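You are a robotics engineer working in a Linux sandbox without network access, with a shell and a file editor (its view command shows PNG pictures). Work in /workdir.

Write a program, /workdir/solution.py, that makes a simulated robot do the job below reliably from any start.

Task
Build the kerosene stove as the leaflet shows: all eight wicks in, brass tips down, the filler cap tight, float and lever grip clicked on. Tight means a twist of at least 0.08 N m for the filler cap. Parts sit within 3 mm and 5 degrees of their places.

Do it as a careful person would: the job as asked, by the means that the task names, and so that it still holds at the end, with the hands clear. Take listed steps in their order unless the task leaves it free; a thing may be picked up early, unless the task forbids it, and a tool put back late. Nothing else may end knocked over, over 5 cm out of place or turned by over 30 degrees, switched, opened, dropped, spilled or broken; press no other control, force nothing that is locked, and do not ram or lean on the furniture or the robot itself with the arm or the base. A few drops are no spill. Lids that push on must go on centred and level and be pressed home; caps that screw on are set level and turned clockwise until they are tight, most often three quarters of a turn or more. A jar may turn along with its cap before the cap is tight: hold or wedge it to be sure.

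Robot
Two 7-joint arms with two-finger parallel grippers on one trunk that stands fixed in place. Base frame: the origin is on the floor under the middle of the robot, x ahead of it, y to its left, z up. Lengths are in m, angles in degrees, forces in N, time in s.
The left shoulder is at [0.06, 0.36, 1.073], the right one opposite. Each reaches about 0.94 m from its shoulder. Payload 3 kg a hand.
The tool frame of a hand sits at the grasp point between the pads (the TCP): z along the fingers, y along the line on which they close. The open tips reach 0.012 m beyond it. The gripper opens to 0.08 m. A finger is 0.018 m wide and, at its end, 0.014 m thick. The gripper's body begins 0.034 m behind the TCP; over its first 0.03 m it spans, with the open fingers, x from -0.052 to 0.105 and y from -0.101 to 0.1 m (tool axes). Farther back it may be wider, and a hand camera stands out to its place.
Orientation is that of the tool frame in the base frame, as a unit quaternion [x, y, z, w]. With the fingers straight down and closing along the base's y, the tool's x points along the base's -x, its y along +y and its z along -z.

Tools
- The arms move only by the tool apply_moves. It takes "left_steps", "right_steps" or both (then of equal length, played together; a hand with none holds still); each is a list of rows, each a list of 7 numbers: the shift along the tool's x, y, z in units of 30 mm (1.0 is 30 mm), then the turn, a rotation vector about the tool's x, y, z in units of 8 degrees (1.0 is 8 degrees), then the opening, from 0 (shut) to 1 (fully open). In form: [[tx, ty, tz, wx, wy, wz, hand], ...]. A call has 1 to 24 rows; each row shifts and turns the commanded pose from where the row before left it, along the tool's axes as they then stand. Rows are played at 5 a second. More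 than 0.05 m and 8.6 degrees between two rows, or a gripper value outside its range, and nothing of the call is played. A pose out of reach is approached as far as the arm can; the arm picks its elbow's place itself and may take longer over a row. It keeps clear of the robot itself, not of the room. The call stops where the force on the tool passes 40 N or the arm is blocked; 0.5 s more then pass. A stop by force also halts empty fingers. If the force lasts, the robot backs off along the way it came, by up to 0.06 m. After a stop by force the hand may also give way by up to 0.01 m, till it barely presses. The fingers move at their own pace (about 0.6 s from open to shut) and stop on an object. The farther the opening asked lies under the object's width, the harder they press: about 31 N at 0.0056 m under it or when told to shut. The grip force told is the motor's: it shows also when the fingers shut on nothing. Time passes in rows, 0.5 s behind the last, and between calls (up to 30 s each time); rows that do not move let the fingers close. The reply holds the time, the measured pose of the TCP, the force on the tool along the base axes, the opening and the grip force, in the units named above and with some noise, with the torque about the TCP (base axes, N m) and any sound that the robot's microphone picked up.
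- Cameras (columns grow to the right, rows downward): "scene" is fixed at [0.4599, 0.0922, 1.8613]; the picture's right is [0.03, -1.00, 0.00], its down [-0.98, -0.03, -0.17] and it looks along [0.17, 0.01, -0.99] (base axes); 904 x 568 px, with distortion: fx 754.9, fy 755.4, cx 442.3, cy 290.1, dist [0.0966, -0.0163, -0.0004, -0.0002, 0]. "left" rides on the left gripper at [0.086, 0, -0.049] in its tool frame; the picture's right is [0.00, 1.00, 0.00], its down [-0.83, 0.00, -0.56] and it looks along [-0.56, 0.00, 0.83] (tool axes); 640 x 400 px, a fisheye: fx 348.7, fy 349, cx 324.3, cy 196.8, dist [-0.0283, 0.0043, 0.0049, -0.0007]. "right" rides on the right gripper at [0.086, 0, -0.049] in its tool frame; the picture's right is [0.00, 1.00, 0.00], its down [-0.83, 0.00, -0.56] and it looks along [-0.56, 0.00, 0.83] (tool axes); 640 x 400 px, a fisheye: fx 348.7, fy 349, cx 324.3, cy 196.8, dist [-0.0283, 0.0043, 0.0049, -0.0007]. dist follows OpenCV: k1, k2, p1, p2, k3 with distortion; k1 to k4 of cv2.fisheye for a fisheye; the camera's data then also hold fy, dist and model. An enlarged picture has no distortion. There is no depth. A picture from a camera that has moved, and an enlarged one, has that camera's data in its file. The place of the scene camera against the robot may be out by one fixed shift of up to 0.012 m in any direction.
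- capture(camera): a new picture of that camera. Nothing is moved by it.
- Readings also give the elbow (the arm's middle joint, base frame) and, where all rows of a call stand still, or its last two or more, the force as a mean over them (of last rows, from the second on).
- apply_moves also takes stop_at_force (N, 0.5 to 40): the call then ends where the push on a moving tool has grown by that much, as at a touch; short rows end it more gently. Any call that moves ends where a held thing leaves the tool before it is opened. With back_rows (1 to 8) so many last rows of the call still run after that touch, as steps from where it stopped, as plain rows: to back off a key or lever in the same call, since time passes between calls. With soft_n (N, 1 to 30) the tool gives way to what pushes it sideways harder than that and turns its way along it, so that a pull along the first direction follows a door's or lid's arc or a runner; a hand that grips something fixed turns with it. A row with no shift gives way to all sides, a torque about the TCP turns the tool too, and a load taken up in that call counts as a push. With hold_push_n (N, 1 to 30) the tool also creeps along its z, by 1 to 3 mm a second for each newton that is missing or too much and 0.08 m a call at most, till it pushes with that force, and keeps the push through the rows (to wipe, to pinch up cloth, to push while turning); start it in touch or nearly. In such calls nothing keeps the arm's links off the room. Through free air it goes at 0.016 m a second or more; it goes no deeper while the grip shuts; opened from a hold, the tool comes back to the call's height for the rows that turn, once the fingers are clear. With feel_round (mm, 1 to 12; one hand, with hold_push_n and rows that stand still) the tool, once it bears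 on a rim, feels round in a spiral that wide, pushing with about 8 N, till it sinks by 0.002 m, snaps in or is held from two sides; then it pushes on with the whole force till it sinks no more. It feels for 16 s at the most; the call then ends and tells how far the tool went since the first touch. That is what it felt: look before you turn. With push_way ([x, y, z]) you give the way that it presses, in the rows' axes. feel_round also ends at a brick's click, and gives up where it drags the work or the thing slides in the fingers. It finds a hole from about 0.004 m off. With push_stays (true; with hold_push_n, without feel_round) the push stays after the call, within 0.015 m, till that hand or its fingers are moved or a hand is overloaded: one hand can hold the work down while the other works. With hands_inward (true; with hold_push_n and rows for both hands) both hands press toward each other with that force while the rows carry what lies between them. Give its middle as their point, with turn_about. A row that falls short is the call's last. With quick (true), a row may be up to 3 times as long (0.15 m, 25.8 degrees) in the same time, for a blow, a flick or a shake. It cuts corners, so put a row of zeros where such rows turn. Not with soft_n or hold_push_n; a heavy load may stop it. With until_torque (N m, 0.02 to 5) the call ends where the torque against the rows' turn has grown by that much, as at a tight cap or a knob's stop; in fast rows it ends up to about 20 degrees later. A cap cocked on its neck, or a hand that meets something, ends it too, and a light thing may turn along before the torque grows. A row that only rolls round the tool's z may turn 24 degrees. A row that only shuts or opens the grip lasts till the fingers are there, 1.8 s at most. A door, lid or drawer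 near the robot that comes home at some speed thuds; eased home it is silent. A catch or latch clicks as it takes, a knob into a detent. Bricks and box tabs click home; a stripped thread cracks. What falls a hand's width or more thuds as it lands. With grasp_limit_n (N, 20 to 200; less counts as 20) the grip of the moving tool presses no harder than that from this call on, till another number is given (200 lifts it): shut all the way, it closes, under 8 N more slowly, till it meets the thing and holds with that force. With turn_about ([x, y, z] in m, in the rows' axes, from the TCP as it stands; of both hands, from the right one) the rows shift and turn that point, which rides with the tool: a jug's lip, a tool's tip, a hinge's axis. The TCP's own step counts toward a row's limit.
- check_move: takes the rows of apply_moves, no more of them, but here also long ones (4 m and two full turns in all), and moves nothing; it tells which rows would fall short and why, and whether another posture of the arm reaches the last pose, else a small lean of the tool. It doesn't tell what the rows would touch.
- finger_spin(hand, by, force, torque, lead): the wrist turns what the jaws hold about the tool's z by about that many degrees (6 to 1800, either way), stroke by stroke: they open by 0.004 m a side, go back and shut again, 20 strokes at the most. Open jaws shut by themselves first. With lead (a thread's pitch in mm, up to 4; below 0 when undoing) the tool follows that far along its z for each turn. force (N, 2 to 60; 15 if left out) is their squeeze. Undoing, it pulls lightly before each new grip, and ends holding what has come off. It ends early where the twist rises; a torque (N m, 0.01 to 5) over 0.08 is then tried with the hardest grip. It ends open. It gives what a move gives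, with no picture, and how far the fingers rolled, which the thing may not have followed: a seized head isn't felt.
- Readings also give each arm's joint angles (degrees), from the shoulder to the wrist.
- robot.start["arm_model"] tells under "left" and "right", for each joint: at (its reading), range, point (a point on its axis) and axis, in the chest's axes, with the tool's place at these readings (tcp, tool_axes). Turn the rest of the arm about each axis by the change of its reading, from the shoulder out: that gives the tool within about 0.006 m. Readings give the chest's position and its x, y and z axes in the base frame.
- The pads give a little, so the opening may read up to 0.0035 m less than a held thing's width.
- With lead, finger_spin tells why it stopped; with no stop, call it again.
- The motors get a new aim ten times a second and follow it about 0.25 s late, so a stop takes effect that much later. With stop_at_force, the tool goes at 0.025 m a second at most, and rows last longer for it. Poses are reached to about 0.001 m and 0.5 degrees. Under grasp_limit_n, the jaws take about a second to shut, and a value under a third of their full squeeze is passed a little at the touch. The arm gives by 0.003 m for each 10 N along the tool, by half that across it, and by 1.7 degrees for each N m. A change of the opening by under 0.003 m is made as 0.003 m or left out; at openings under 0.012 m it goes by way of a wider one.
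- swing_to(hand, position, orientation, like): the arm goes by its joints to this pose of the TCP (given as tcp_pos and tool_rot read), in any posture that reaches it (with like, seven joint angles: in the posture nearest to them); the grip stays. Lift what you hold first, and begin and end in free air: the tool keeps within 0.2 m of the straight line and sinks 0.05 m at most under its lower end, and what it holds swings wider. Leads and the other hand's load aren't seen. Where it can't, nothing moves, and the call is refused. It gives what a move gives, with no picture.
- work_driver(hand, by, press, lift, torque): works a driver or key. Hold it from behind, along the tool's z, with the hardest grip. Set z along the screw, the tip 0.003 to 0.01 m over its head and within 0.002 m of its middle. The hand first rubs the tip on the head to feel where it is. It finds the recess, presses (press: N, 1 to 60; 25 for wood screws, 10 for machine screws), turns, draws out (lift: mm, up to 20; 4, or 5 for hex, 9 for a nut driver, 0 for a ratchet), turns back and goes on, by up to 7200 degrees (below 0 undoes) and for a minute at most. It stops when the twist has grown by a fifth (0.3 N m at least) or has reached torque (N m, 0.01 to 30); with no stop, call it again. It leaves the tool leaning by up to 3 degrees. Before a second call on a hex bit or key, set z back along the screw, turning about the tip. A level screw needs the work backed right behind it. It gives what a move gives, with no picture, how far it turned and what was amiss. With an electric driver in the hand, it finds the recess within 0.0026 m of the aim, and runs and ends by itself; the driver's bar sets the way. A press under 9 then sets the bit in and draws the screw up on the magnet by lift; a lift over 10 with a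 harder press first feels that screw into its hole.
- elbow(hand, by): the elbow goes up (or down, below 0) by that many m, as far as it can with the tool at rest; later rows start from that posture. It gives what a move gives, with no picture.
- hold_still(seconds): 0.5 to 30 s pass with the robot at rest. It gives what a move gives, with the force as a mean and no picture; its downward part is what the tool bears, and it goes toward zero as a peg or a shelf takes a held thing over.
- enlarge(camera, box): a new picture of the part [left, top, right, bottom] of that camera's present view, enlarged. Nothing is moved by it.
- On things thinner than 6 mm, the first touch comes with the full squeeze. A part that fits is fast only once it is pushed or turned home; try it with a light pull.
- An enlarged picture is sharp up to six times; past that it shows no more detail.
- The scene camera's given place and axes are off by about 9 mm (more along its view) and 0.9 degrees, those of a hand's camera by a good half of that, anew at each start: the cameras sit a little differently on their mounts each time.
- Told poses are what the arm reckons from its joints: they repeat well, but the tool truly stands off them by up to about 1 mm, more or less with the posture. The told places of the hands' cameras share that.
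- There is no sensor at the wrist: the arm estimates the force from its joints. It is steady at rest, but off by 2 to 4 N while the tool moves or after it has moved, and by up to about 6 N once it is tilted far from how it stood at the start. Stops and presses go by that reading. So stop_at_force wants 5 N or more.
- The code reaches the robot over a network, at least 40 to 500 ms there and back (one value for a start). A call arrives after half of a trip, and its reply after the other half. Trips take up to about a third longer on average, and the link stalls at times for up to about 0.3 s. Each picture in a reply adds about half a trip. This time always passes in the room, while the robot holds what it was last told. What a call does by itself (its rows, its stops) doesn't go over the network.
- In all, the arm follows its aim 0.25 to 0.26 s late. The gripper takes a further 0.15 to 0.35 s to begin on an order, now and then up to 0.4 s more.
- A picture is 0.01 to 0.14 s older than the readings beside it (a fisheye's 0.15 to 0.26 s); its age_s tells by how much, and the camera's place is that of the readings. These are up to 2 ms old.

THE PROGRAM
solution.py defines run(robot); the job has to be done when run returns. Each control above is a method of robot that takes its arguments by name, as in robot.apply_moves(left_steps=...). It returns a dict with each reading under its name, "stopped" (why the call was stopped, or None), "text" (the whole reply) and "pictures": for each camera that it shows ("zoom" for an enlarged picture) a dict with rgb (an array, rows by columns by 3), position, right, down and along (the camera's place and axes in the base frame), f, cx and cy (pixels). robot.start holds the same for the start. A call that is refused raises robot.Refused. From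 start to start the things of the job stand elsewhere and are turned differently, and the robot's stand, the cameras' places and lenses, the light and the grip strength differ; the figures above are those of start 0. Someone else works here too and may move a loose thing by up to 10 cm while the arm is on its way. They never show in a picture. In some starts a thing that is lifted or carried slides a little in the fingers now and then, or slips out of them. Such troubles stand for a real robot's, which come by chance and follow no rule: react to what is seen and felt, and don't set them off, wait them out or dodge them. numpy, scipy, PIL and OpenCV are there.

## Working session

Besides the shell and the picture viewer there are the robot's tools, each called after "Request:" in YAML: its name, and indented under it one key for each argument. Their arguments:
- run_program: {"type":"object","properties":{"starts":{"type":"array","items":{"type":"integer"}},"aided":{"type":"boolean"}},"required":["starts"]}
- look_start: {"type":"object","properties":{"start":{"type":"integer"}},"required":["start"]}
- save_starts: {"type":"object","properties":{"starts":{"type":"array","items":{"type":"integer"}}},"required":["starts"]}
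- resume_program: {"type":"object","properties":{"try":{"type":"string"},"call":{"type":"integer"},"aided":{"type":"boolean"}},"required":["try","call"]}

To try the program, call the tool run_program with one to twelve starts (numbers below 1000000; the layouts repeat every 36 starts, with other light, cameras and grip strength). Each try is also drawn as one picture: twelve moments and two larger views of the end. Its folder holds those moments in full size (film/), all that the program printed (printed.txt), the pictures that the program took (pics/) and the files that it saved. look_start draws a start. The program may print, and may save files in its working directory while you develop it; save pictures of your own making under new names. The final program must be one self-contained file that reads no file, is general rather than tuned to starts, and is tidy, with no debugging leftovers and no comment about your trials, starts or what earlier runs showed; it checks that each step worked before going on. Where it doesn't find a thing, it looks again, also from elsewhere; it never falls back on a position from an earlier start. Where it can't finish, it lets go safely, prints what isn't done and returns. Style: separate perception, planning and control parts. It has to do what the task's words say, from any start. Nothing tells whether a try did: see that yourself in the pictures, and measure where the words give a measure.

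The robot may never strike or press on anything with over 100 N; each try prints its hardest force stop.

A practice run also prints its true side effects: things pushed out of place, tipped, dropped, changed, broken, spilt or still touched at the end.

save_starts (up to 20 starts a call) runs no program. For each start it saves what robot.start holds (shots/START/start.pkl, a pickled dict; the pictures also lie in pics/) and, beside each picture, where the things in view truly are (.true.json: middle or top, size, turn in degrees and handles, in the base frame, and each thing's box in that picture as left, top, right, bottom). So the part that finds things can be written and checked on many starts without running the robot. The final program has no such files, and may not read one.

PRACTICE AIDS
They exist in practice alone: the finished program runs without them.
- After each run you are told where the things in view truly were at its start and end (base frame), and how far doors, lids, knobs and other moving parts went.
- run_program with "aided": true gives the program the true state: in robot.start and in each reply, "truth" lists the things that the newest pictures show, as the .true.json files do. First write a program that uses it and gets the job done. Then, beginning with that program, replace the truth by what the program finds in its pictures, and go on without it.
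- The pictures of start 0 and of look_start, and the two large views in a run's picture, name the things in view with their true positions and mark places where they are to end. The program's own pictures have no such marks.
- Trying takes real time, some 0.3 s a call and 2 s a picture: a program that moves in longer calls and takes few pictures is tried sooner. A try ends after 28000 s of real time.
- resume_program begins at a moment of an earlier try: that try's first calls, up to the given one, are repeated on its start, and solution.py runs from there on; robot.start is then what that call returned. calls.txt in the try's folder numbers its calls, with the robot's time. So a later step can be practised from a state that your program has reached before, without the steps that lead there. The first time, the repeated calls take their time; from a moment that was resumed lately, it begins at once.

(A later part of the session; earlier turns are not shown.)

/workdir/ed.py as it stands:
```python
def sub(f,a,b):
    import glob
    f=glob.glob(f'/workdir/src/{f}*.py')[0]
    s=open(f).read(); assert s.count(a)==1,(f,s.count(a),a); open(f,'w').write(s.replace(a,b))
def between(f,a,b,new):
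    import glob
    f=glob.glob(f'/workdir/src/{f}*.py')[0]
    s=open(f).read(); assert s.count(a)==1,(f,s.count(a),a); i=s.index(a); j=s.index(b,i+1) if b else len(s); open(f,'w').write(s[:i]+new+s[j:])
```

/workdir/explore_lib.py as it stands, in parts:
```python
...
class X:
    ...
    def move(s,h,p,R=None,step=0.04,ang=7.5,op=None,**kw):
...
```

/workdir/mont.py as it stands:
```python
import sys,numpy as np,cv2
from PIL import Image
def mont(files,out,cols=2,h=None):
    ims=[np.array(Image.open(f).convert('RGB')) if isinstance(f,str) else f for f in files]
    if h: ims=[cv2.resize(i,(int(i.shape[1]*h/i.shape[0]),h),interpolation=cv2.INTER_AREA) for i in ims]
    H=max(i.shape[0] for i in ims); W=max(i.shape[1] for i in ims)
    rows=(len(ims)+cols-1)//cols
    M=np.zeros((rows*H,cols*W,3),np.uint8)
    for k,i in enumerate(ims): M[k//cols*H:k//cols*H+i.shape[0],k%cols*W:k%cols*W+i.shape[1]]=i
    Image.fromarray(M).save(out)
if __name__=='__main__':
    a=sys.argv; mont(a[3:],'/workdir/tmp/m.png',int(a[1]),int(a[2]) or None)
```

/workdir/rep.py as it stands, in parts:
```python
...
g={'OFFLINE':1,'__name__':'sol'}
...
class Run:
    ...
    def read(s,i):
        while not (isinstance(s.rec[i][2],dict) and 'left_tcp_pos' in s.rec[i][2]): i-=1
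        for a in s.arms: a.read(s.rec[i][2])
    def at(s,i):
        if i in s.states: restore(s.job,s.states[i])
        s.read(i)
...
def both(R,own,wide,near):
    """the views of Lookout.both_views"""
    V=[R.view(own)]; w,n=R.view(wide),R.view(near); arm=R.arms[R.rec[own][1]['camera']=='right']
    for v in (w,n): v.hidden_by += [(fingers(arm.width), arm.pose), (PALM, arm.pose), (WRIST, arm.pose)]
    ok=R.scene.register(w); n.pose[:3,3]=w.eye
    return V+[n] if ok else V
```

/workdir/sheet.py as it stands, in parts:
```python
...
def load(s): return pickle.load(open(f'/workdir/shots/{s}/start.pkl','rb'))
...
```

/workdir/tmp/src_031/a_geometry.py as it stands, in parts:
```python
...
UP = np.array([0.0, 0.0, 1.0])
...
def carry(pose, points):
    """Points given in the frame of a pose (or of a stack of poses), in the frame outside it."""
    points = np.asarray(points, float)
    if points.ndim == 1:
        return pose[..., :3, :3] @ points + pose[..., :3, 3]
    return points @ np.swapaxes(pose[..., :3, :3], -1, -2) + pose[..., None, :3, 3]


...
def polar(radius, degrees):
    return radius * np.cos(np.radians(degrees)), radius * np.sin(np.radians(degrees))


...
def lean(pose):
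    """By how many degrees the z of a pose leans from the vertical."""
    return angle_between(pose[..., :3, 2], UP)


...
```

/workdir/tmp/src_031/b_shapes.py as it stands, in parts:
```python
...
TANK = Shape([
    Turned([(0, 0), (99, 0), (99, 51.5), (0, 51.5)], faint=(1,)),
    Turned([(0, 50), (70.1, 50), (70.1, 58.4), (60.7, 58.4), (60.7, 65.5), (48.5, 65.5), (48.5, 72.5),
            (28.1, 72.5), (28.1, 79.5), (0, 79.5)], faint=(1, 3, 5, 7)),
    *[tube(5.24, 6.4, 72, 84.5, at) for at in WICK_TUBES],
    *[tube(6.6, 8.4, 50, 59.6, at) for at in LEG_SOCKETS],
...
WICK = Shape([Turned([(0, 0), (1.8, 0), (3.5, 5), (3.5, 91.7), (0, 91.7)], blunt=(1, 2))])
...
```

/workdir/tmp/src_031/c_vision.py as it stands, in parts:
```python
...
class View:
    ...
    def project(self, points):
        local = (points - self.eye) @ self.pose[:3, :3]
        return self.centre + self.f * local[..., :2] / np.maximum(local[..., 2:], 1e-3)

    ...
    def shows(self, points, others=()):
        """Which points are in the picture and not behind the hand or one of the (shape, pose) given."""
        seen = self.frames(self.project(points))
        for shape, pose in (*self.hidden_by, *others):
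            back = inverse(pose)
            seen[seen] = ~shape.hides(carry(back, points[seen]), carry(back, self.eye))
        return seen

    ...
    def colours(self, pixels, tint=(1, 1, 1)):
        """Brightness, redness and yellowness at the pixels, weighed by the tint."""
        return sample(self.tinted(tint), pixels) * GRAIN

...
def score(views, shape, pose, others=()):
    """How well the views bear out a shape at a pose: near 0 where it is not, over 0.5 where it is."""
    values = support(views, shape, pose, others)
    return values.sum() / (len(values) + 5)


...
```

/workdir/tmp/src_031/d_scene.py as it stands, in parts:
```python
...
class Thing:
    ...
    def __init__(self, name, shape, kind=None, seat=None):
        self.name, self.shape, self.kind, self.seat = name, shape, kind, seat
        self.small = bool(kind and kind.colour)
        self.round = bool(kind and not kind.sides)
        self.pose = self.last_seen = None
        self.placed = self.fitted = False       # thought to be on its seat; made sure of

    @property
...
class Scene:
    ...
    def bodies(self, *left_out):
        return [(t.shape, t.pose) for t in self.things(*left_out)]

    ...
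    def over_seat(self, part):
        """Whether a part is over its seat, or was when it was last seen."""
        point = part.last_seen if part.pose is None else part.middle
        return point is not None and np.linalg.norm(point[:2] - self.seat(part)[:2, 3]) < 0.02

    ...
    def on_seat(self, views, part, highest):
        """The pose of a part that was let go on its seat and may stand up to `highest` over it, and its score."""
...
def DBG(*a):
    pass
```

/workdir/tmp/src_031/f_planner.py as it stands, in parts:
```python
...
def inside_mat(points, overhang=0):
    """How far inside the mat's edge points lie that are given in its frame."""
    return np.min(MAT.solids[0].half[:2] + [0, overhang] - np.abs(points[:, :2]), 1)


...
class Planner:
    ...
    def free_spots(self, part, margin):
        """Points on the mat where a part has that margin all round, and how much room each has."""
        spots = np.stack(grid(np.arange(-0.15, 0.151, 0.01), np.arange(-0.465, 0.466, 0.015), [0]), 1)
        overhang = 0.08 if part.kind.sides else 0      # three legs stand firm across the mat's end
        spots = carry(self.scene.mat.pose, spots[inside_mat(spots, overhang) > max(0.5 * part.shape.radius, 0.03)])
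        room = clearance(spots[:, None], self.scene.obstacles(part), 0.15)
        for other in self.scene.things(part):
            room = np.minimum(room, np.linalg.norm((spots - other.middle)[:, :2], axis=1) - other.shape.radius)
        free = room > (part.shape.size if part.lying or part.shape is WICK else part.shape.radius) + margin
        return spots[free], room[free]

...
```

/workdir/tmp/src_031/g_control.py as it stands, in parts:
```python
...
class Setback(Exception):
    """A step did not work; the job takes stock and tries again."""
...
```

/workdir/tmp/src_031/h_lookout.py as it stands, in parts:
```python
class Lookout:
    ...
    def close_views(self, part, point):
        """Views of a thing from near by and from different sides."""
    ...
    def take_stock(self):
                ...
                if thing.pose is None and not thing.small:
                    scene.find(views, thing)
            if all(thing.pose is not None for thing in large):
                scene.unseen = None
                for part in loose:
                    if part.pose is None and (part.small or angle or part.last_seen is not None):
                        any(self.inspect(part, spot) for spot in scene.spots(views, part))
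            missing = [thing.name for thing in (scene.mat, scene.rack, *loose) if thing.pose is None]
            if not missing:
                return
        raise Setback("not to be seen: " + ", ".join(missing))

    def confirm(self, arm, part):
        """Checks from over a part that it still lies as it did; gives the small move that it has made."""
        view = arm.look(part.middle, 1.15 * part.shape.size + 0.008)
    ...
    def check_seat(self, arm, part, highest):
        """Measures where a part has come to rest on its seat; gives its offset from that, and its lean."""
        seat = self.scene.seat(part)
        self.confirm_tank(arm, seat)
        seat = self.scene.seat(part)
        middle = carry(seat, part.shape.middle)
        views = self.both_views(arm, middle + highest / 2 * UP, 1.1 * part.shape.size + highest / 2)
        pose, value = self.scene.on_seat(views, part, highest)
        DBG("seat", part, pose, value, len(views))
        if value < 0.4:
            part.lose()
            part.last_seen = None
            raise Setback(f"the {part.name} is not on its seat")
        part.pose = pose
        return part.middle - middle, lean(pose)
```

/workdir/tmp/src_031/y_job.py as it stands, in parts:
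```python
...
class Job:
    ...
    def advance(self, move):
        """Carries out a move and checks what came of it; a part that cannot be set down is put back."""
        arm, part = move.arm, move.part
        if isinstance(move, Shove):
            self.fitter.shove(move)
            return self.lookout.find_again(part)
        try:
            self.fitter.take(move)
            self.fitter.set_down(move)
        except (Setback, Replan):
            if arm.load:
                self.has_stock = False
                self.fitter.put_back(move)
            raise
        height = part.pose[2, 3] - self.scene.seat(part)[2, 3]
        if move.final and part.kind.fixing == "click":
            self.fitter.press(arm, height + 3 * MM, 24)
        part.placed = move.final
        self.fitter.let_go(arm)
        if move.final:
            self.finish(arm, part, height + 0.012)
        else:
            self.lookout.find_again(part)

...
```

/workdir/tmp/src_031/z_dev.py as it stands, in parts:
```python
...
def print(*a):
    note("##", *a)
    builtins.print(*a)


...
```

View /workdir/tmp/m.png

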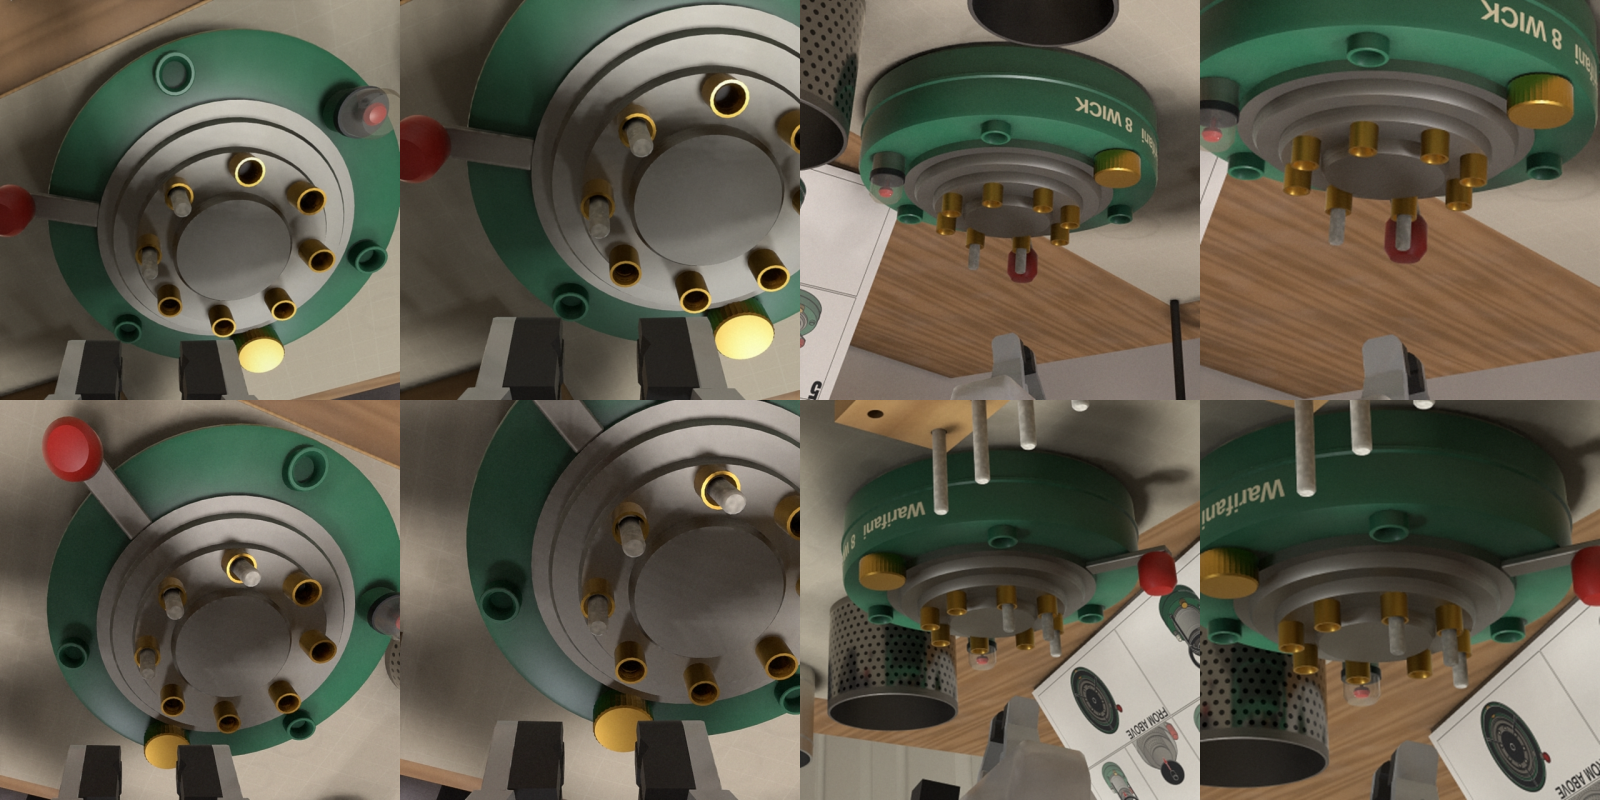

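```bash
cd /workdir && python - <<'E'
import glob,re,collections,numpy as np
d=collections.defaultdict(list)
for f in glob.glob('runs/02[568]_*/log.txt'):
    for l in open(f):
        m=re.match(r'(SEAT|HELD|CONFIRM|TANK) ([a-z ]+) ([\d.]+) ',l)
        if m: d[m[1],m[2]].append(float(m[3]))
for k,v in sorted(d.items()):
    v=np.sort(v); print(k,len(v),v[:8].tolist(),'med',np.median(v))
E
sed -n 1,80p rep.py
```

```text
('CONFIRM', 'filler cap') 48 [0.6, 0.62, 0.65, 0.67, 0.7, 0.72, 0.73, 0.74] med 0.78
('CONFIRM', 'flame plate') 38 [0.04, 0.13, 0.69, 0.69, 0.7, 0.7, 0.71, 0.71] med 0.8
('CONFIRM', 'float') 74 [0.62, 0.62, 0.63, 0.64, 0.64, 0.64, 0.65, 0.65] med 0.71
('CONFIRM', 'heat jacket') 36 [0.7, 0.75, 0.78, 0.78, 0.78, 0.8, 0.8, 0.81] med 0.85
('CONFIRM', 'inner sleeve') 44 [0.71, 0.71, 0.71, 0.73, 0.75, 0.76, 0.76, 0.76] med 0.825
('CONFIRM', 'lever grip') 43 [0.07, 0.71, 0.74, 0.76, 0.77, 0.78, 0.78, 0.79] med 0.84
('CONFIRM', 'outer sleeve') 38 [0.67, 0.71, 0.71, 0.74, 0.76, 0.76, 0.77, 0.77] med 0.82
('CONFIRM', 'pot stand') 46 [0.09, 0.53, 0.57, 0.63, 0.7, 0.73, 0.8, 0.81] med 0.83
('CONFIRM', 'wick') 288 [0.53, 0.53, 0.54, 0.55, 0.55, 0.56, 0.57, 0.57] med 0.73
('HELD', 'filler cap') 38 [0.64, 0.64, 0.66, 0.67, 0.67, 0.67, 0.68, 0.68] med 0.73
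('HELD', 'flame plate') 36 [0.64, 0.66, 0.67, 0.69, 0.69, 0.7, 0.71, 0.71] med 0.74
('HELD', 'float') 69 [0.38, 0.5, 0.5, 0.53, 0.54, 0.54, 0.56, 0.57] med 0.64
('HELD', 'heat jacket') 35 [0.75, 0.8, 0.83, 0.83, 0.85, 0.85, 0.85, 0.86] med 0.87
('HELD', 'inner sleeve') 41 [0.67, 0.75, 0.76, 0.77, 0.78, 0.78, 0.79, 0.8] med 0.83
('HELD', 'lever grip') 38 [0.6, 0.62, 0.67, 0.68, 0.7, 0.71, 0.72, 0.72] med 0.785
('HELD', 'outer sleeve') 38 [0.81, 0.81, 0.81, 0.82, 0.82, 0.82, 0.83, 0.83] med 0.85
('HELD', 'pot stand') 46 [0.53, 0.57, 0.7, 0.71, 0.73, 0.73, 0.74, 0.75] med 0.8
('HELD', 'wick') 280 [0.61, 0.61, 0.62, 0.62, 0.63, 0.64, 0.64, 0.64] med 0.74
('SEAT', 'filler cap') 220 [0.67, 0.69, 0.69, 0.69, 0.7, 0.7, 0.7, 0.7] med 0.76
('SEAT', 'flame plate') 35 [0.62, 0.63, 0.65, 0.65, 0.67, 0.67, 0.67, 0.68] med 0.71
('SEAT', 'float') 36 [0.51, 0.53, 0.54, 0.55, 0.56, 0.56, 0.56, 0.56] med 0.61
('SEAT', 'heat jacket') 35 [0.78, 0.81, 0.81, 0.83, 0.84, 0.84, 0.84, 0.84] med 0.86
('SEAT', 'inner sleeve') 35 [0.79, 0.8, 0.8, 0.81, 0.81, 0.82, 0.82, 0.82] med 0.83
('SEAT', 'lever grip') 37 [0.15, 0.79, 0.79, 0.8, 0.8, 0.8, 0.8, 0.8] med 0.83
('SEAT', 'outer sleeve') 35 [0.78, 0.78, 0.79, 0.8, 0.8, 0.8, 0.81, 0.81] med 0.84
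('SEAT', 'pot stand') 34 [0.8, 0.8, 0.8, 0.8, 0.81, 0.81, 0.81, 0.82] med 0.83
('SEAT', 'wick') 280 [0.4, 0.41, 0.42, 0.43, 0.43, 0.43, 0.43, 0.44] med 0.57
('TANK', 'tank') 1321 [0.51, 0.51, 0.51, 0.52, 0.53, 0.54, 0.55, 0.55] med 0.79
"""Offline access to a run: R=Run('013_start16'); R.at(i) puts the job in its state at call i; R.view(i) is the picture of call i."""
import os; os.environ.setdefault('OMP_NUM_THREADS','1')
import pickle,glob,numpy as np,cv2,sys,types
from mont import mont
g={'OFFLINE':1,'__name__':'sol'}
sys.modules['sol']=types.ModuleType('sol'); g=sys.modules['sol'].__dict__; g['OFFLINE']=1
exec(''.join(open(f).read() for f in sorted(glob.glob('/workdir/src/*.py'))),g)
globals().update({k:v for k,v in g.items() if not k.startswith('_') and k!='print'})
np.set_printoptions(precision=2,suppress=True,linewidth=160)
Arm.check_hold=lambda self:None
class Run:
    def __init__(s,name):
        s.dir=(glob.glob(f'/workdir/runs/{name}') or sorted(glob.glob(f'/workdir/runs/{name}*')))[0]
        s.rec=load_rec(s.dir+'/rec.pkl')
        s.states=pickle.load(open(s.dir+'/state.pkl','rb')) if os.path.exists(s.dir+'/state.pkl') else {}
        s.start=s.rec[0][2]; s.Refused=KeyError; s.job=Job(s); s.scene=s.job.scene; s.arms=s.job.arms; s.planner=s.job.planner
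    def part(s,name,k=0): return [p for p in all_things(s.scene) if name in p.name][k]
    def read(s,i):
        while not (isinstance(s.rec[i][2],dict) and 'left_tcp_pos' in s.rec[i][2]): i-=1
        for a in s.arms: a.read(s.rec[i][2])
    def at(s,i):
        if i in s.states: restore(s.job,s.states[i])
        s.read(i)
    def picture(s,i):
        p=dict(s.rec[i][2]['pictures']['zoom']); p['rgb']=cv2.imdecode(p['rgb'],-1); return p
    def view(s,i):
        a=s.arms[s.rec[i][1]['camera']=='right']; s.read(i)
        return View(s.picture(i),a.pose,a.lens,a.mount,a.width)
    def pics(s,a=0,b=10**6): return [i for i,r in enumerate(s.rec) if r[0]=='enlarge' and a<=i<=b and r[2]!='refused']
    def truth(s,name,upto=10**6):
        for r in s.rec[:upto+1][::-1]:
            ts=[t for t in (r[2].get('truth') or []) if name in t['name']] if isinstance(r[2],dict) else []
            if ts: return ts
def overlay(view,items,others=(),scale=1):
    im=cv2.resize(view.rgb,None,fx=scale,fy=scale,interpolation=cv2.INTER_CUBIC).copy()
    for shape,pose in items:
        P,T=visible_edges(view,shape,pose,others)
        for u in view.project(P):
            q=np.round((u+0.5)*scale-0.5).astype(int); im[q[1]:q[1]+2,q[0]:q[0]+2]=(0,255,255)
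    return im
def show(ims,cols=3,h=None): mont(ims,'/workdir/tmp/m.png',cols,h)
def both(R,own,wide,near):
    """the views of Lookout.both_views"""
    V=[R.view(own)]; w,n=R.view(wide),R.view(near); arm=R.arms[R.rec[own][1]['camera']=='right']
    for v in (w,n): v.hidden_by += [(fingers(arm.width), arm.pose), (PALM, arm.pose), (WRIST, arm.pose)]
    ok=R.scene.register(w); n.pose[:3,3]=w.eye
    return V+[n] if ok else V
```

```bash
cd /workdir && cat > tmp/wk.py <<'E'
from rep import *
import re,gc,sys
g['DBG']=lambda *a:None
out=[]
for run in RUNS:
    R=Run(run); lines=open(R.dir+'/log.txt').read().split('\n')
    for n,l in enumerate(lines):
        if not l.startswith('SEAT wick'): continue
        idx=[int(x.split()[0]) for x in lines[n-8:n] if re.match(r' +\d+ enlar',x)][-3:]
        if len(idx)<3 or idx[2]-idx[0]>3: continue
        R.at(idx[2]); V=both(R,*idx); sc=R.scene
        wicks=[p for p in sc.parts if p.shape is WICK]
        me=[p for p in wicks if not p.fitted and p.pose is not None and sc.over_seat(p)]
        if len(me)!=1: continue
        me=me[0]; me.pose=sc.seat(me)
        for p in [me]+[p for p in wicks if not p.fitted and p is not me][:3]:
            pose,v=sc.on_seat(V,p,0.042)
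            seat=sc.seat(p)
            each=[sc.score([x],p,pose) for x in V]
            cols=[]
            for x in V:
                pts=carry(seat,np.array([[*polar(r,a),z] for r in (0,0.002) for a in (0,90,180,270) for z in (0.077,0.079,0.081)]))
                seen=x.shows(pts,sc.bodies(p,sc.tank))
                cols.append(np.median(x.colours(x.project(pts[seen])),0) if seen.sum()>5 else np.full(3,np.nan))
            out.append((run,idx[0],p is me,v,(pose-seat)[2,3]*1e3,each,cols))
    del R; gc.collect()
pickle.dump(out,open(OUT,'wb'))
E
(echo "RUNS=['028_start216','028_start218','028_start221','028_start225','028_start232','028_start242','026_start205','026_start208']; OUT='tmp/wk1.pkl'"; cat tmp/wk.py) | timeout 550 python - &
(echo "RUNS=['028_start217','028_start220','028_start222','028_start227','028_start234','028_start249','026_start211','026_start215']; OUT='tmp/wk2.pkl'"; cat tmp/wk.py) | timeout 550 python - ; wait
python - <<'E'
import pickle,numpy as np
np.set_printoptions(precision=2,suppress=True,linewidth=170)
o=pickle.load(open('tmp/wk1.pkl','rb'))+pickle.load(open('tmp/wk2.pkl','rb'))
for lab in (True,False):
    s=[x for x in o if x[2]==lab]
    print(lab,len(s),'score',np.percentile([x[3] for x in s],[0,1,5,25,50,75,95,99,100]))
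    for k in (0,1):
        print('  view',k,'score',np.percentile([x[5][k] for x in s if len(x[5])>k],[0,1,5,25,50,75,95,99,100]))
        c=np.array([x[6][k] for x in s if len(x[6])>k])
        print('  view',k,'yellow',np.nanpercentile(c[:,2],[0,1,5,25,50,75,95,99,100]), np.isnan(c[:,2]).sum())
E
```

```text
True 128 score [0.4  0.42 0.45 0.53 0.57 0.6  0.64 0.66 0.66]
  view 0 score [0.33 0.35 0.41 0.53 0.59 0.63 0.66 0.68 0.69]
  view 0 yellow [0.07 0.07 0.08 0.13 0.16 0.22 0.27 0.28 0.29] 0
  view 1 score [0.31 0.32 0.37 0.42 0.47 0.52 0.55 0.58 0.59]
  view 1 yellow [-0.    0.01  0.03  0.12  0.14  0.17  0.23  0.25  0.26] 1
False 288 score [-0.17 -0.1  -0.04  0.03  0.08  0.15  0.28  0.38  0.45]
  view 0 score [-0.32 -0.23 -0.16 -0.04  0.03  0.13  0.4   0.55  0.66]
  view 0 yellow [0.01 0.06 0.15 0.82 1.04 1.14 1.24 1.32 1.36] 38
  view 1 score [-0.16 -0.12 -0.08 -0.    0.1   0.18  0.33  0.48  0.53]
  view 1 yellow [0.05 0.09 0.15 0.25 0.33 0.47 0.86 1.01 1.07] 0
```

```bash
cd /workdir && python - <<'E'
from ed import *
sub('h','''        """Measures where a part has come to rest on its seat; gives its offset from that, and its lean."""''',
'''        """Measures where a part rests on its seat, if in doubt from more sides; gives its offset and its lean."""''')
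sub('h','''        DBG("seat", part, pose, value, len(views))
        if value < 0.4:
''','''        DBG("seat", part, pose, value, len(views))
        if value < 0.45:
            pose, value = self.scene.on_seat(self.close_views(part, carry(seat, part.shape.height * UP)), part, highest)
            DBG("seat", part, pose, value, "again")
        if value < 0.35:
''')
sub('h','''            if not missing:
                return
        raise Setback("not to be seen: "''','''            if not missing:
                return
        for part in loose:
            if part.pose is None and part.delivered:
                part.last_seen = scene.seat(part)[:3, 3]
        raise Setback("not to be seen: "''')
sub('d','''        self.placed = self.fitted = False       # thought to be on its seat; made sure of
''','''        self.delivered = False                  # has been let go over its seat
        self.placed = self.fitted = False       # is thought to be on its seat; that has been made sure of
''')
sub('y','part.placed = move.final\n','part.placed = part.delivered = move.final\n')
E
./build.sh dev && awk 'length>120' src/[a-y]*.py; grep -n -B2 -A22 'def check_seat' src/h_lookout.py
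```

```text
2415 solution.py
197-        part.pose, arm.grasp = pose, inverse(pose) @ arm.pose
198-
199:    def check_seat(self, arm, part, highest):
200-        """Measures where a part rests on its seat, if in doubt from more sides; gives its offset and its lean."""
201-        seat = self.scene.seat(part)
202-        self.confirm_tank(arm, seat)
203-        seat = self.scene.seat(part)
204-        middle = carry(seat, part.shape.middle)
205-        views = self.both_views(arm, middle + highest / 2 * UP, 1.1 * part.shape.size + highest / 2)
206-        pose, value = self.scene.on_seat(views, part, highest)
207-        DBG("seat", part, pose, value, len(views))
208-        if value < 0.45:
209-            pose, value = self.scene.on_seat(self.close_views(part, carry(seat, part.shape.height * UP)), part, highest)
210-            DBG("seat", part, pose, value, "again")
211-        if value < 0.35:
212-            part.lose()
213-            part.last_seen = None
214-            raise Setback(f"the {part.name} is not on its seat")
215-        part.pose = pose
216-        return part.middle - middle, lean(pose)
```

View /workdir/runs/031_start1016/film.png

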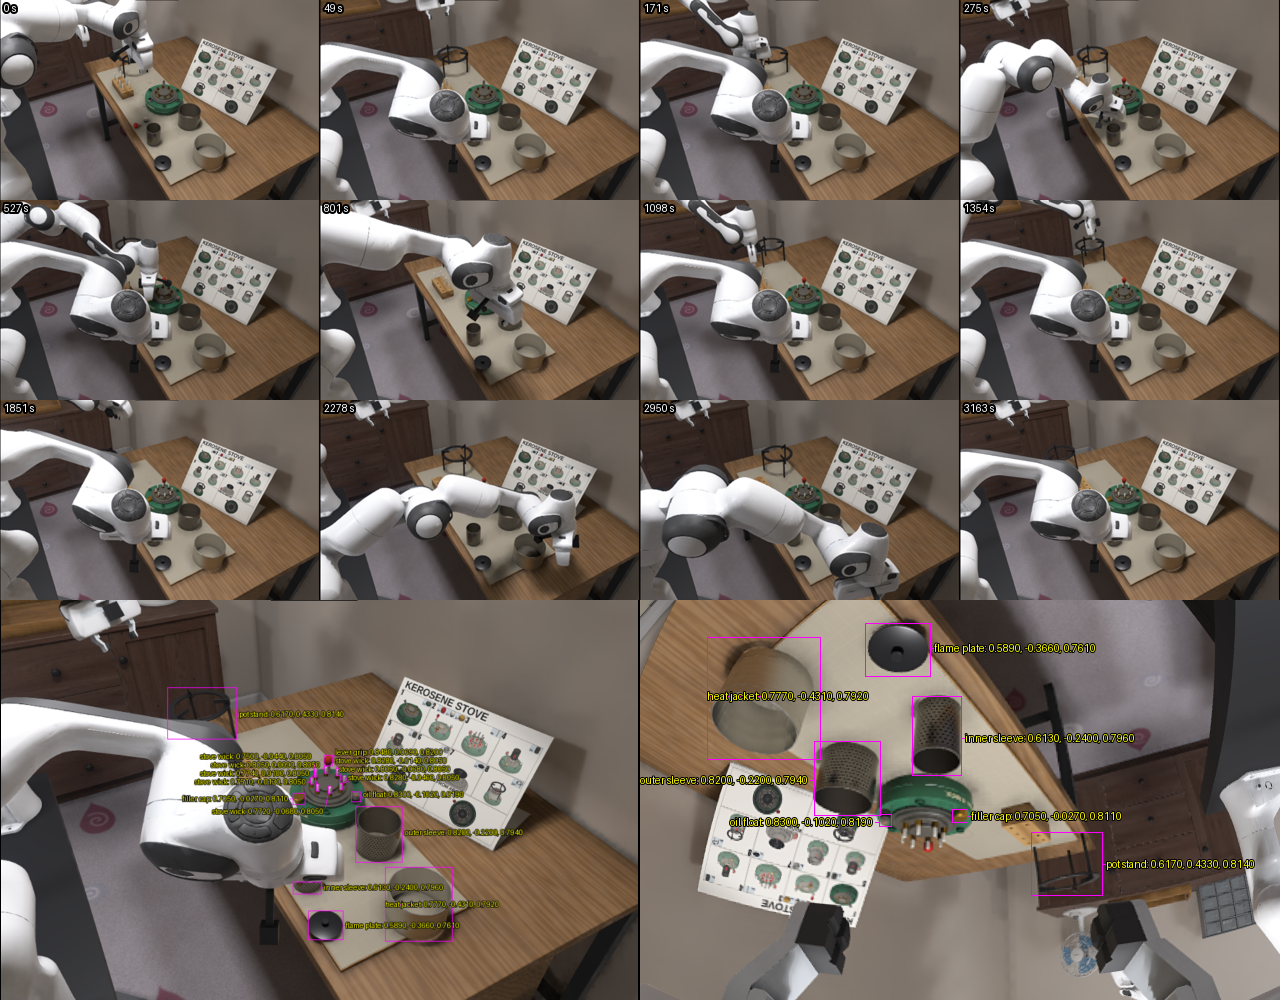

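```bash
cd /workdir && grep -H 'MOVE.* pot stand .*final=False' runs/02[568]_*/log.txt | cut -c1-140; cat t4.py; python - <<'E'
from ed import *
sub('f','''        overhang = 0.08 if part.kind.sides else 0      # three legs stand firm across the mat's end
        spots = carry(self.scene.mat.pose, spots[inside_mat(spots, overhang) > max(0.5 * part.shape.radius, 0.03)])
''','''        # Three legs stand firm across the mat's end, but have to keep away from the table's front edge.
        border, overhang = (0.078, 0.11) if part.kind.sides else (0.032, 0)
        spots = carry(self.scene.mat.pose, spots[inside_mat(spots, overhang) > border])
''')
E
```

```text
runs/025_start147/log.txt:MOVE wick pot stand left 0.4 128/0>150/0 final=False
runs/025_start152/log.txt:MOVE filler cap pot stand left 0.4 115/-0>120/-0 final=False
runs/025_start165/log.txt:MOVE filler cap pot stand left 0.4 36/-0>30/-0 final=False
runs/026_start147/log.txt:MOVE filler cap pot stand left 0.4 127/-0>150/0 final=False
runs/026_start206/log.txt:MOVE lever grip pot stand left 0.3 33/-0>60/0 final=False
runs/026_start214/log.txt:MOVE lever grip pot stand left 1.0 -175/3>150/0 final=False
runs/028_start217/log.txt:MOVE lever grip pot stand left 0.3 30/0>30/-0 final=False
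runs/028_start234/log.txt:MOVE lever grip pot stand left 0.4 30/0>30/0 final=False
runs/028_start234/log.txt:MOVE lever grip pot stand left 0.4 31/0>60/0 final=False
runs/028_start242/log.txt:MOVE lever grip pot stand left 0.3 33/-0>60/-0 final=False
runs/028_start249/log.txt:MOVE lever grip pot stand left 0.3 162/0>180/0 final=False
from tools import *
import json,time
g=load_src('a','b','c','d','e','f','g'); globals().update(g)
class R: pass
import os; FAST_=os.environ.get('SMALL')
def setup(s):
    r=R(); r.start=pickle.load(open(f'shots/{s}/start.pkl','rb'))
    arms=[Arm(r,h) for h in HANDS]; sc=Scene()
    T=json.load(open(f'shots/{s}/pics/000_scene.true.json'))['things']; T+= [t for h in HANDS for t in json.load(open(f'shots/{s}/pics/000_{h}.true.json'))['things']]
    w=np.unique([t['centre'] for t in T if t['name']=='stove wick'],axis=0); c=(w.min(0)+w.max(0))/2
    tank=shift(round((c[0]+.15-.04)/.05)*.05+.04,round((c[1]-.205-.02)/.05)*.05+.02,.7505); sc.tank.pose=tank; sc.rack.pose=tank@shift(-.15,.205); sc.mat.pose=tank@shift(-.055)
    k=0
    for p in sc.parts:
        if p.name=='wick': p.pose=sc.rack.pose@place(RACK_HOLES[k],0); k+=1; continue
        t=[t for t in T if t['name']=={'float':'oil float'}.get(p.name,p.name)]
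        if not t: print('missing',p.name); continue
        t=t[0]; yaw=t['yaw']+90 if p.name=='pot stand' else (180 if p.name=='filler cap' else 0 if p.name=='lever grip' else t['yaw'])
        p.pose=shift(*t['centre'])@turn('z',yaw)@turn('y',t['tilt'] if p.name!='pot stand' else 0)@shift(z=-p.shape.height/2)
        if t['tilt']==0: p.pose[2,3]=.7505
    for a in arms: a.pose=rest_pose(a.hand); a.joints=a.kinematics.solve(a.pose[None])[0][0]
    return sc,Planner(sc,arms),arms
def tl(p): return f"{heading(p):.0f}/{np.degrees(np.arcsin(p[2,0])):.0f}"
if __name__=='__main__':
  for s in map(int,sys.argv[1:]):
    sc,pl,arms=setup(s); line=[]
    for p in sc.parts:
        if p.pose is None or (FAST_ and not p.small): continue
        for _ in range(6):
            t0=time.time(); m=pl.next_move(p)
            if isinstance(m,Shove):
                line.append(f"SHOVE {p.name[:5]} {m.cost:.1f} {(m.move[:2]*1e3).round()} {tl(m.start)}/{np.degrees(np.arcsin(m.start[2,1])):.0f} w{m.width} {time.time()-t0:.0f}s"); p.pose=frame(position=m.move)@p.pose; continue
            direct=m and m.final
            if not m: line.append(f'{p.name[:5]} NONE {time.time()-t0:.0f}s'); break
            if not direct or m.cost>4 or p.small: line.append(f"{m.part.name[:5]}{'' if direct else '*'} {m.arm.hand[0]}{m.cost:.1f} {tl(m.pick)}>{tl(m.target@m.grasp)}"+(f" {time.time()-t0:.0f}s" if time.time()-t0>4 else ''))
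            if direct: break
            m.part.pose=raised(m.target,-MM)
        p.pose=sc.seat(p); p.fitted=True
    print(s,sc.tank.pose[:2,3].round(2),' | '.join(line),flush=True)
```

```bash
cd /workdir && (SMALL=1 timeout 560 python t4.py 1 3 8 18 > tmp/t4a.txt 2>&1 &) ; SMALL=1 timeout 560 python t4.py 21 26 33 34 > tmp/t4b.txt 2>&1; sleep 20; cat tmp/t4a.txt tmp/t4b.txt
```

```text
1 [0.84 0.02] pot s* l0.5 30/0>30/0 13s | lever l5.3 120/27>-20/27 5s | float* r4.4 14/26>80/25 7s | float r8.3 80/51>-150/-44 | fille r2.4 180/-10>-20/20
3 [ 0.74 -0.03] lever l4.9 180/-20>120/-20 | float* l2.8 169/-6>160/-5 7s | float r8.8 -20/51>-150/-44 | SHOVE fille 6.1 [20.  0.] 90/42/18 w0.006 6s | SHOVE fille 4.4 [19.  5.] -75/-20/0 w0.08 5s | SHOVE fille 4.1 [ 9. 34.] 165/0/-10 w0.08 4s | pot s* l0.4 127/0>150/0 5s | SHOVE fille 0.2 [49. 49.] 135/24/0 w0.08 1s | fille l2.0 -30/0>0/0
8 [ 0.79 -0.03] lever l2.2 -20/20>-20/20 | float r1.5 -140/-10>180/-10 | pot s* l0.4 115/0>120/0 | fille l5.7 90/-27>-170/-27
18 [ 0.74 -0.13] pot s* l0.4 30/0>30/0 11s | lever r8.0 0/-15>-40/70 | float r1.1 180/0>140/0 | fille r0.9 10/0>0/0
21 [0.79 0.02] lever l4.8 20/27>20/27 | float* l5.4 -143/0>70/0 9s | float r7.5 -20/47>-120/-48 | pot s* l0.4 37/0>30/0 | fille l1.0 120/0>180/0
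26 [ 0.64 -0.13] pot s* l0.3 33/0>60/0 12s | SHOVE lever 3.6 [ -0. -50.] 180/42/0 w0.08 8s | SHOVE lever 3.8 [ -9. -34.] -15/-20/0 w0.08 6s | SHOVE lever 1.5 [-35. -61.] 150/0/0 w0.08 3s | lever l2.7 140/0>-170/0 | float r3.6 -140/10>170/10 | fille l2.2 180/0>20/34
33 [ 0.54 -0.13] pot s* l0.4 102/0>150/0 20s | SHOVE lever 3.6 [ -9. -34.] -15/-20/0 w0.08 11s | SHOVE lever 1.6 [-35. -61.] 150/0/0 w0.08 7s | lever l2.8 140/0>170/0 | float* r4.6 -8/26>120/25 7s | float r7.5 120/51>-50/-44 | fille l3.0 100/10>20/10
34 [ 0.74 -0.03] lever l2.3 110/-10>120/-10 | float r5.1 -30/27>-60/27 | inner* r0.6 -76/0>-100/0 | fille l4.0 20/40>30/40
```

View /workdir/start0/pics/000_scene.png

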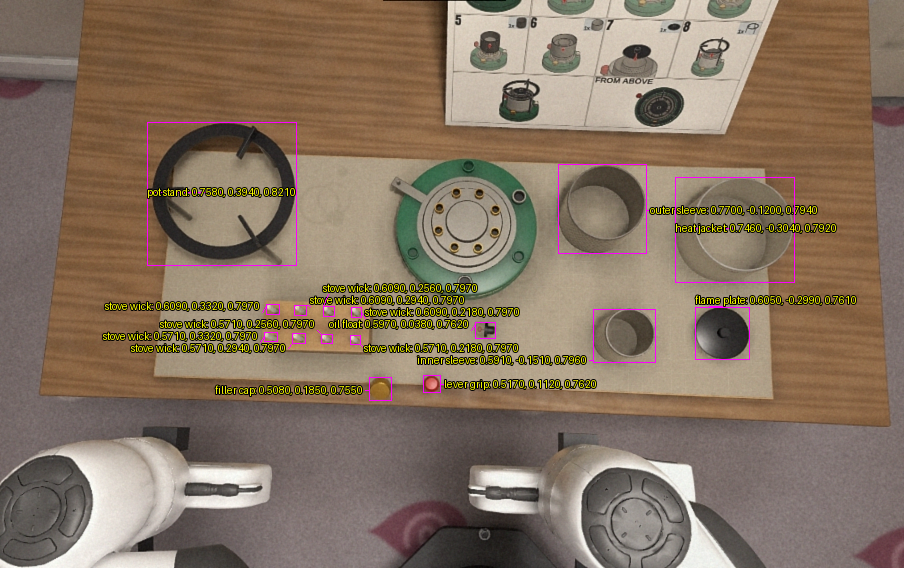

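```bash
cd /workdir && cat build.sh && ls src && wc -l src/* && ./build.sh dev && wc -l solution.py && free -m
```

```text
#!/bin/bash
cd /workdir
if [ "$1" = dev ]; then cat src/[a-z]_*.py > solution.py; [ -n "$2" ] && printf "\n$2\n" >> solution.py
else cat src/[a-y]_*.py | python -c "
import sys,re
s=sys.stdin.read()
s=s.replace('\n\ndef DBG(*a):\n    pass\n','')
s=re.sub(r'(?m)^ *DBG\(.*\n','',s)
sys.stdout.write(s)" > solution.py; fi
python -m py_compile solution.py && wc -l solution.py
a_geometry.py
b_shapes.py
c_vision.py
d_scene.py
e_planning.py
f_planner.py
g_control.py
h_lookout.py
y_job.py
z_dev.py
   311 src/a_geometry.py
   105 src/b_shapes.py
   196 src/c_vision.py
   398 src/d_scene.py
   123 src/e_planning.py
   393 src/f_planner.py
   172 src/g_control.py
   216 src/h_lookout.py
   311 src/y_job.py
   191 src/z_dev.py
  2416 total
2416 solution.py
2416 solution.py
               total        used        free      shared  buff/cache   available
Mem:            3984         310        3725          13         144        3674
Swap:              0           0           0
```

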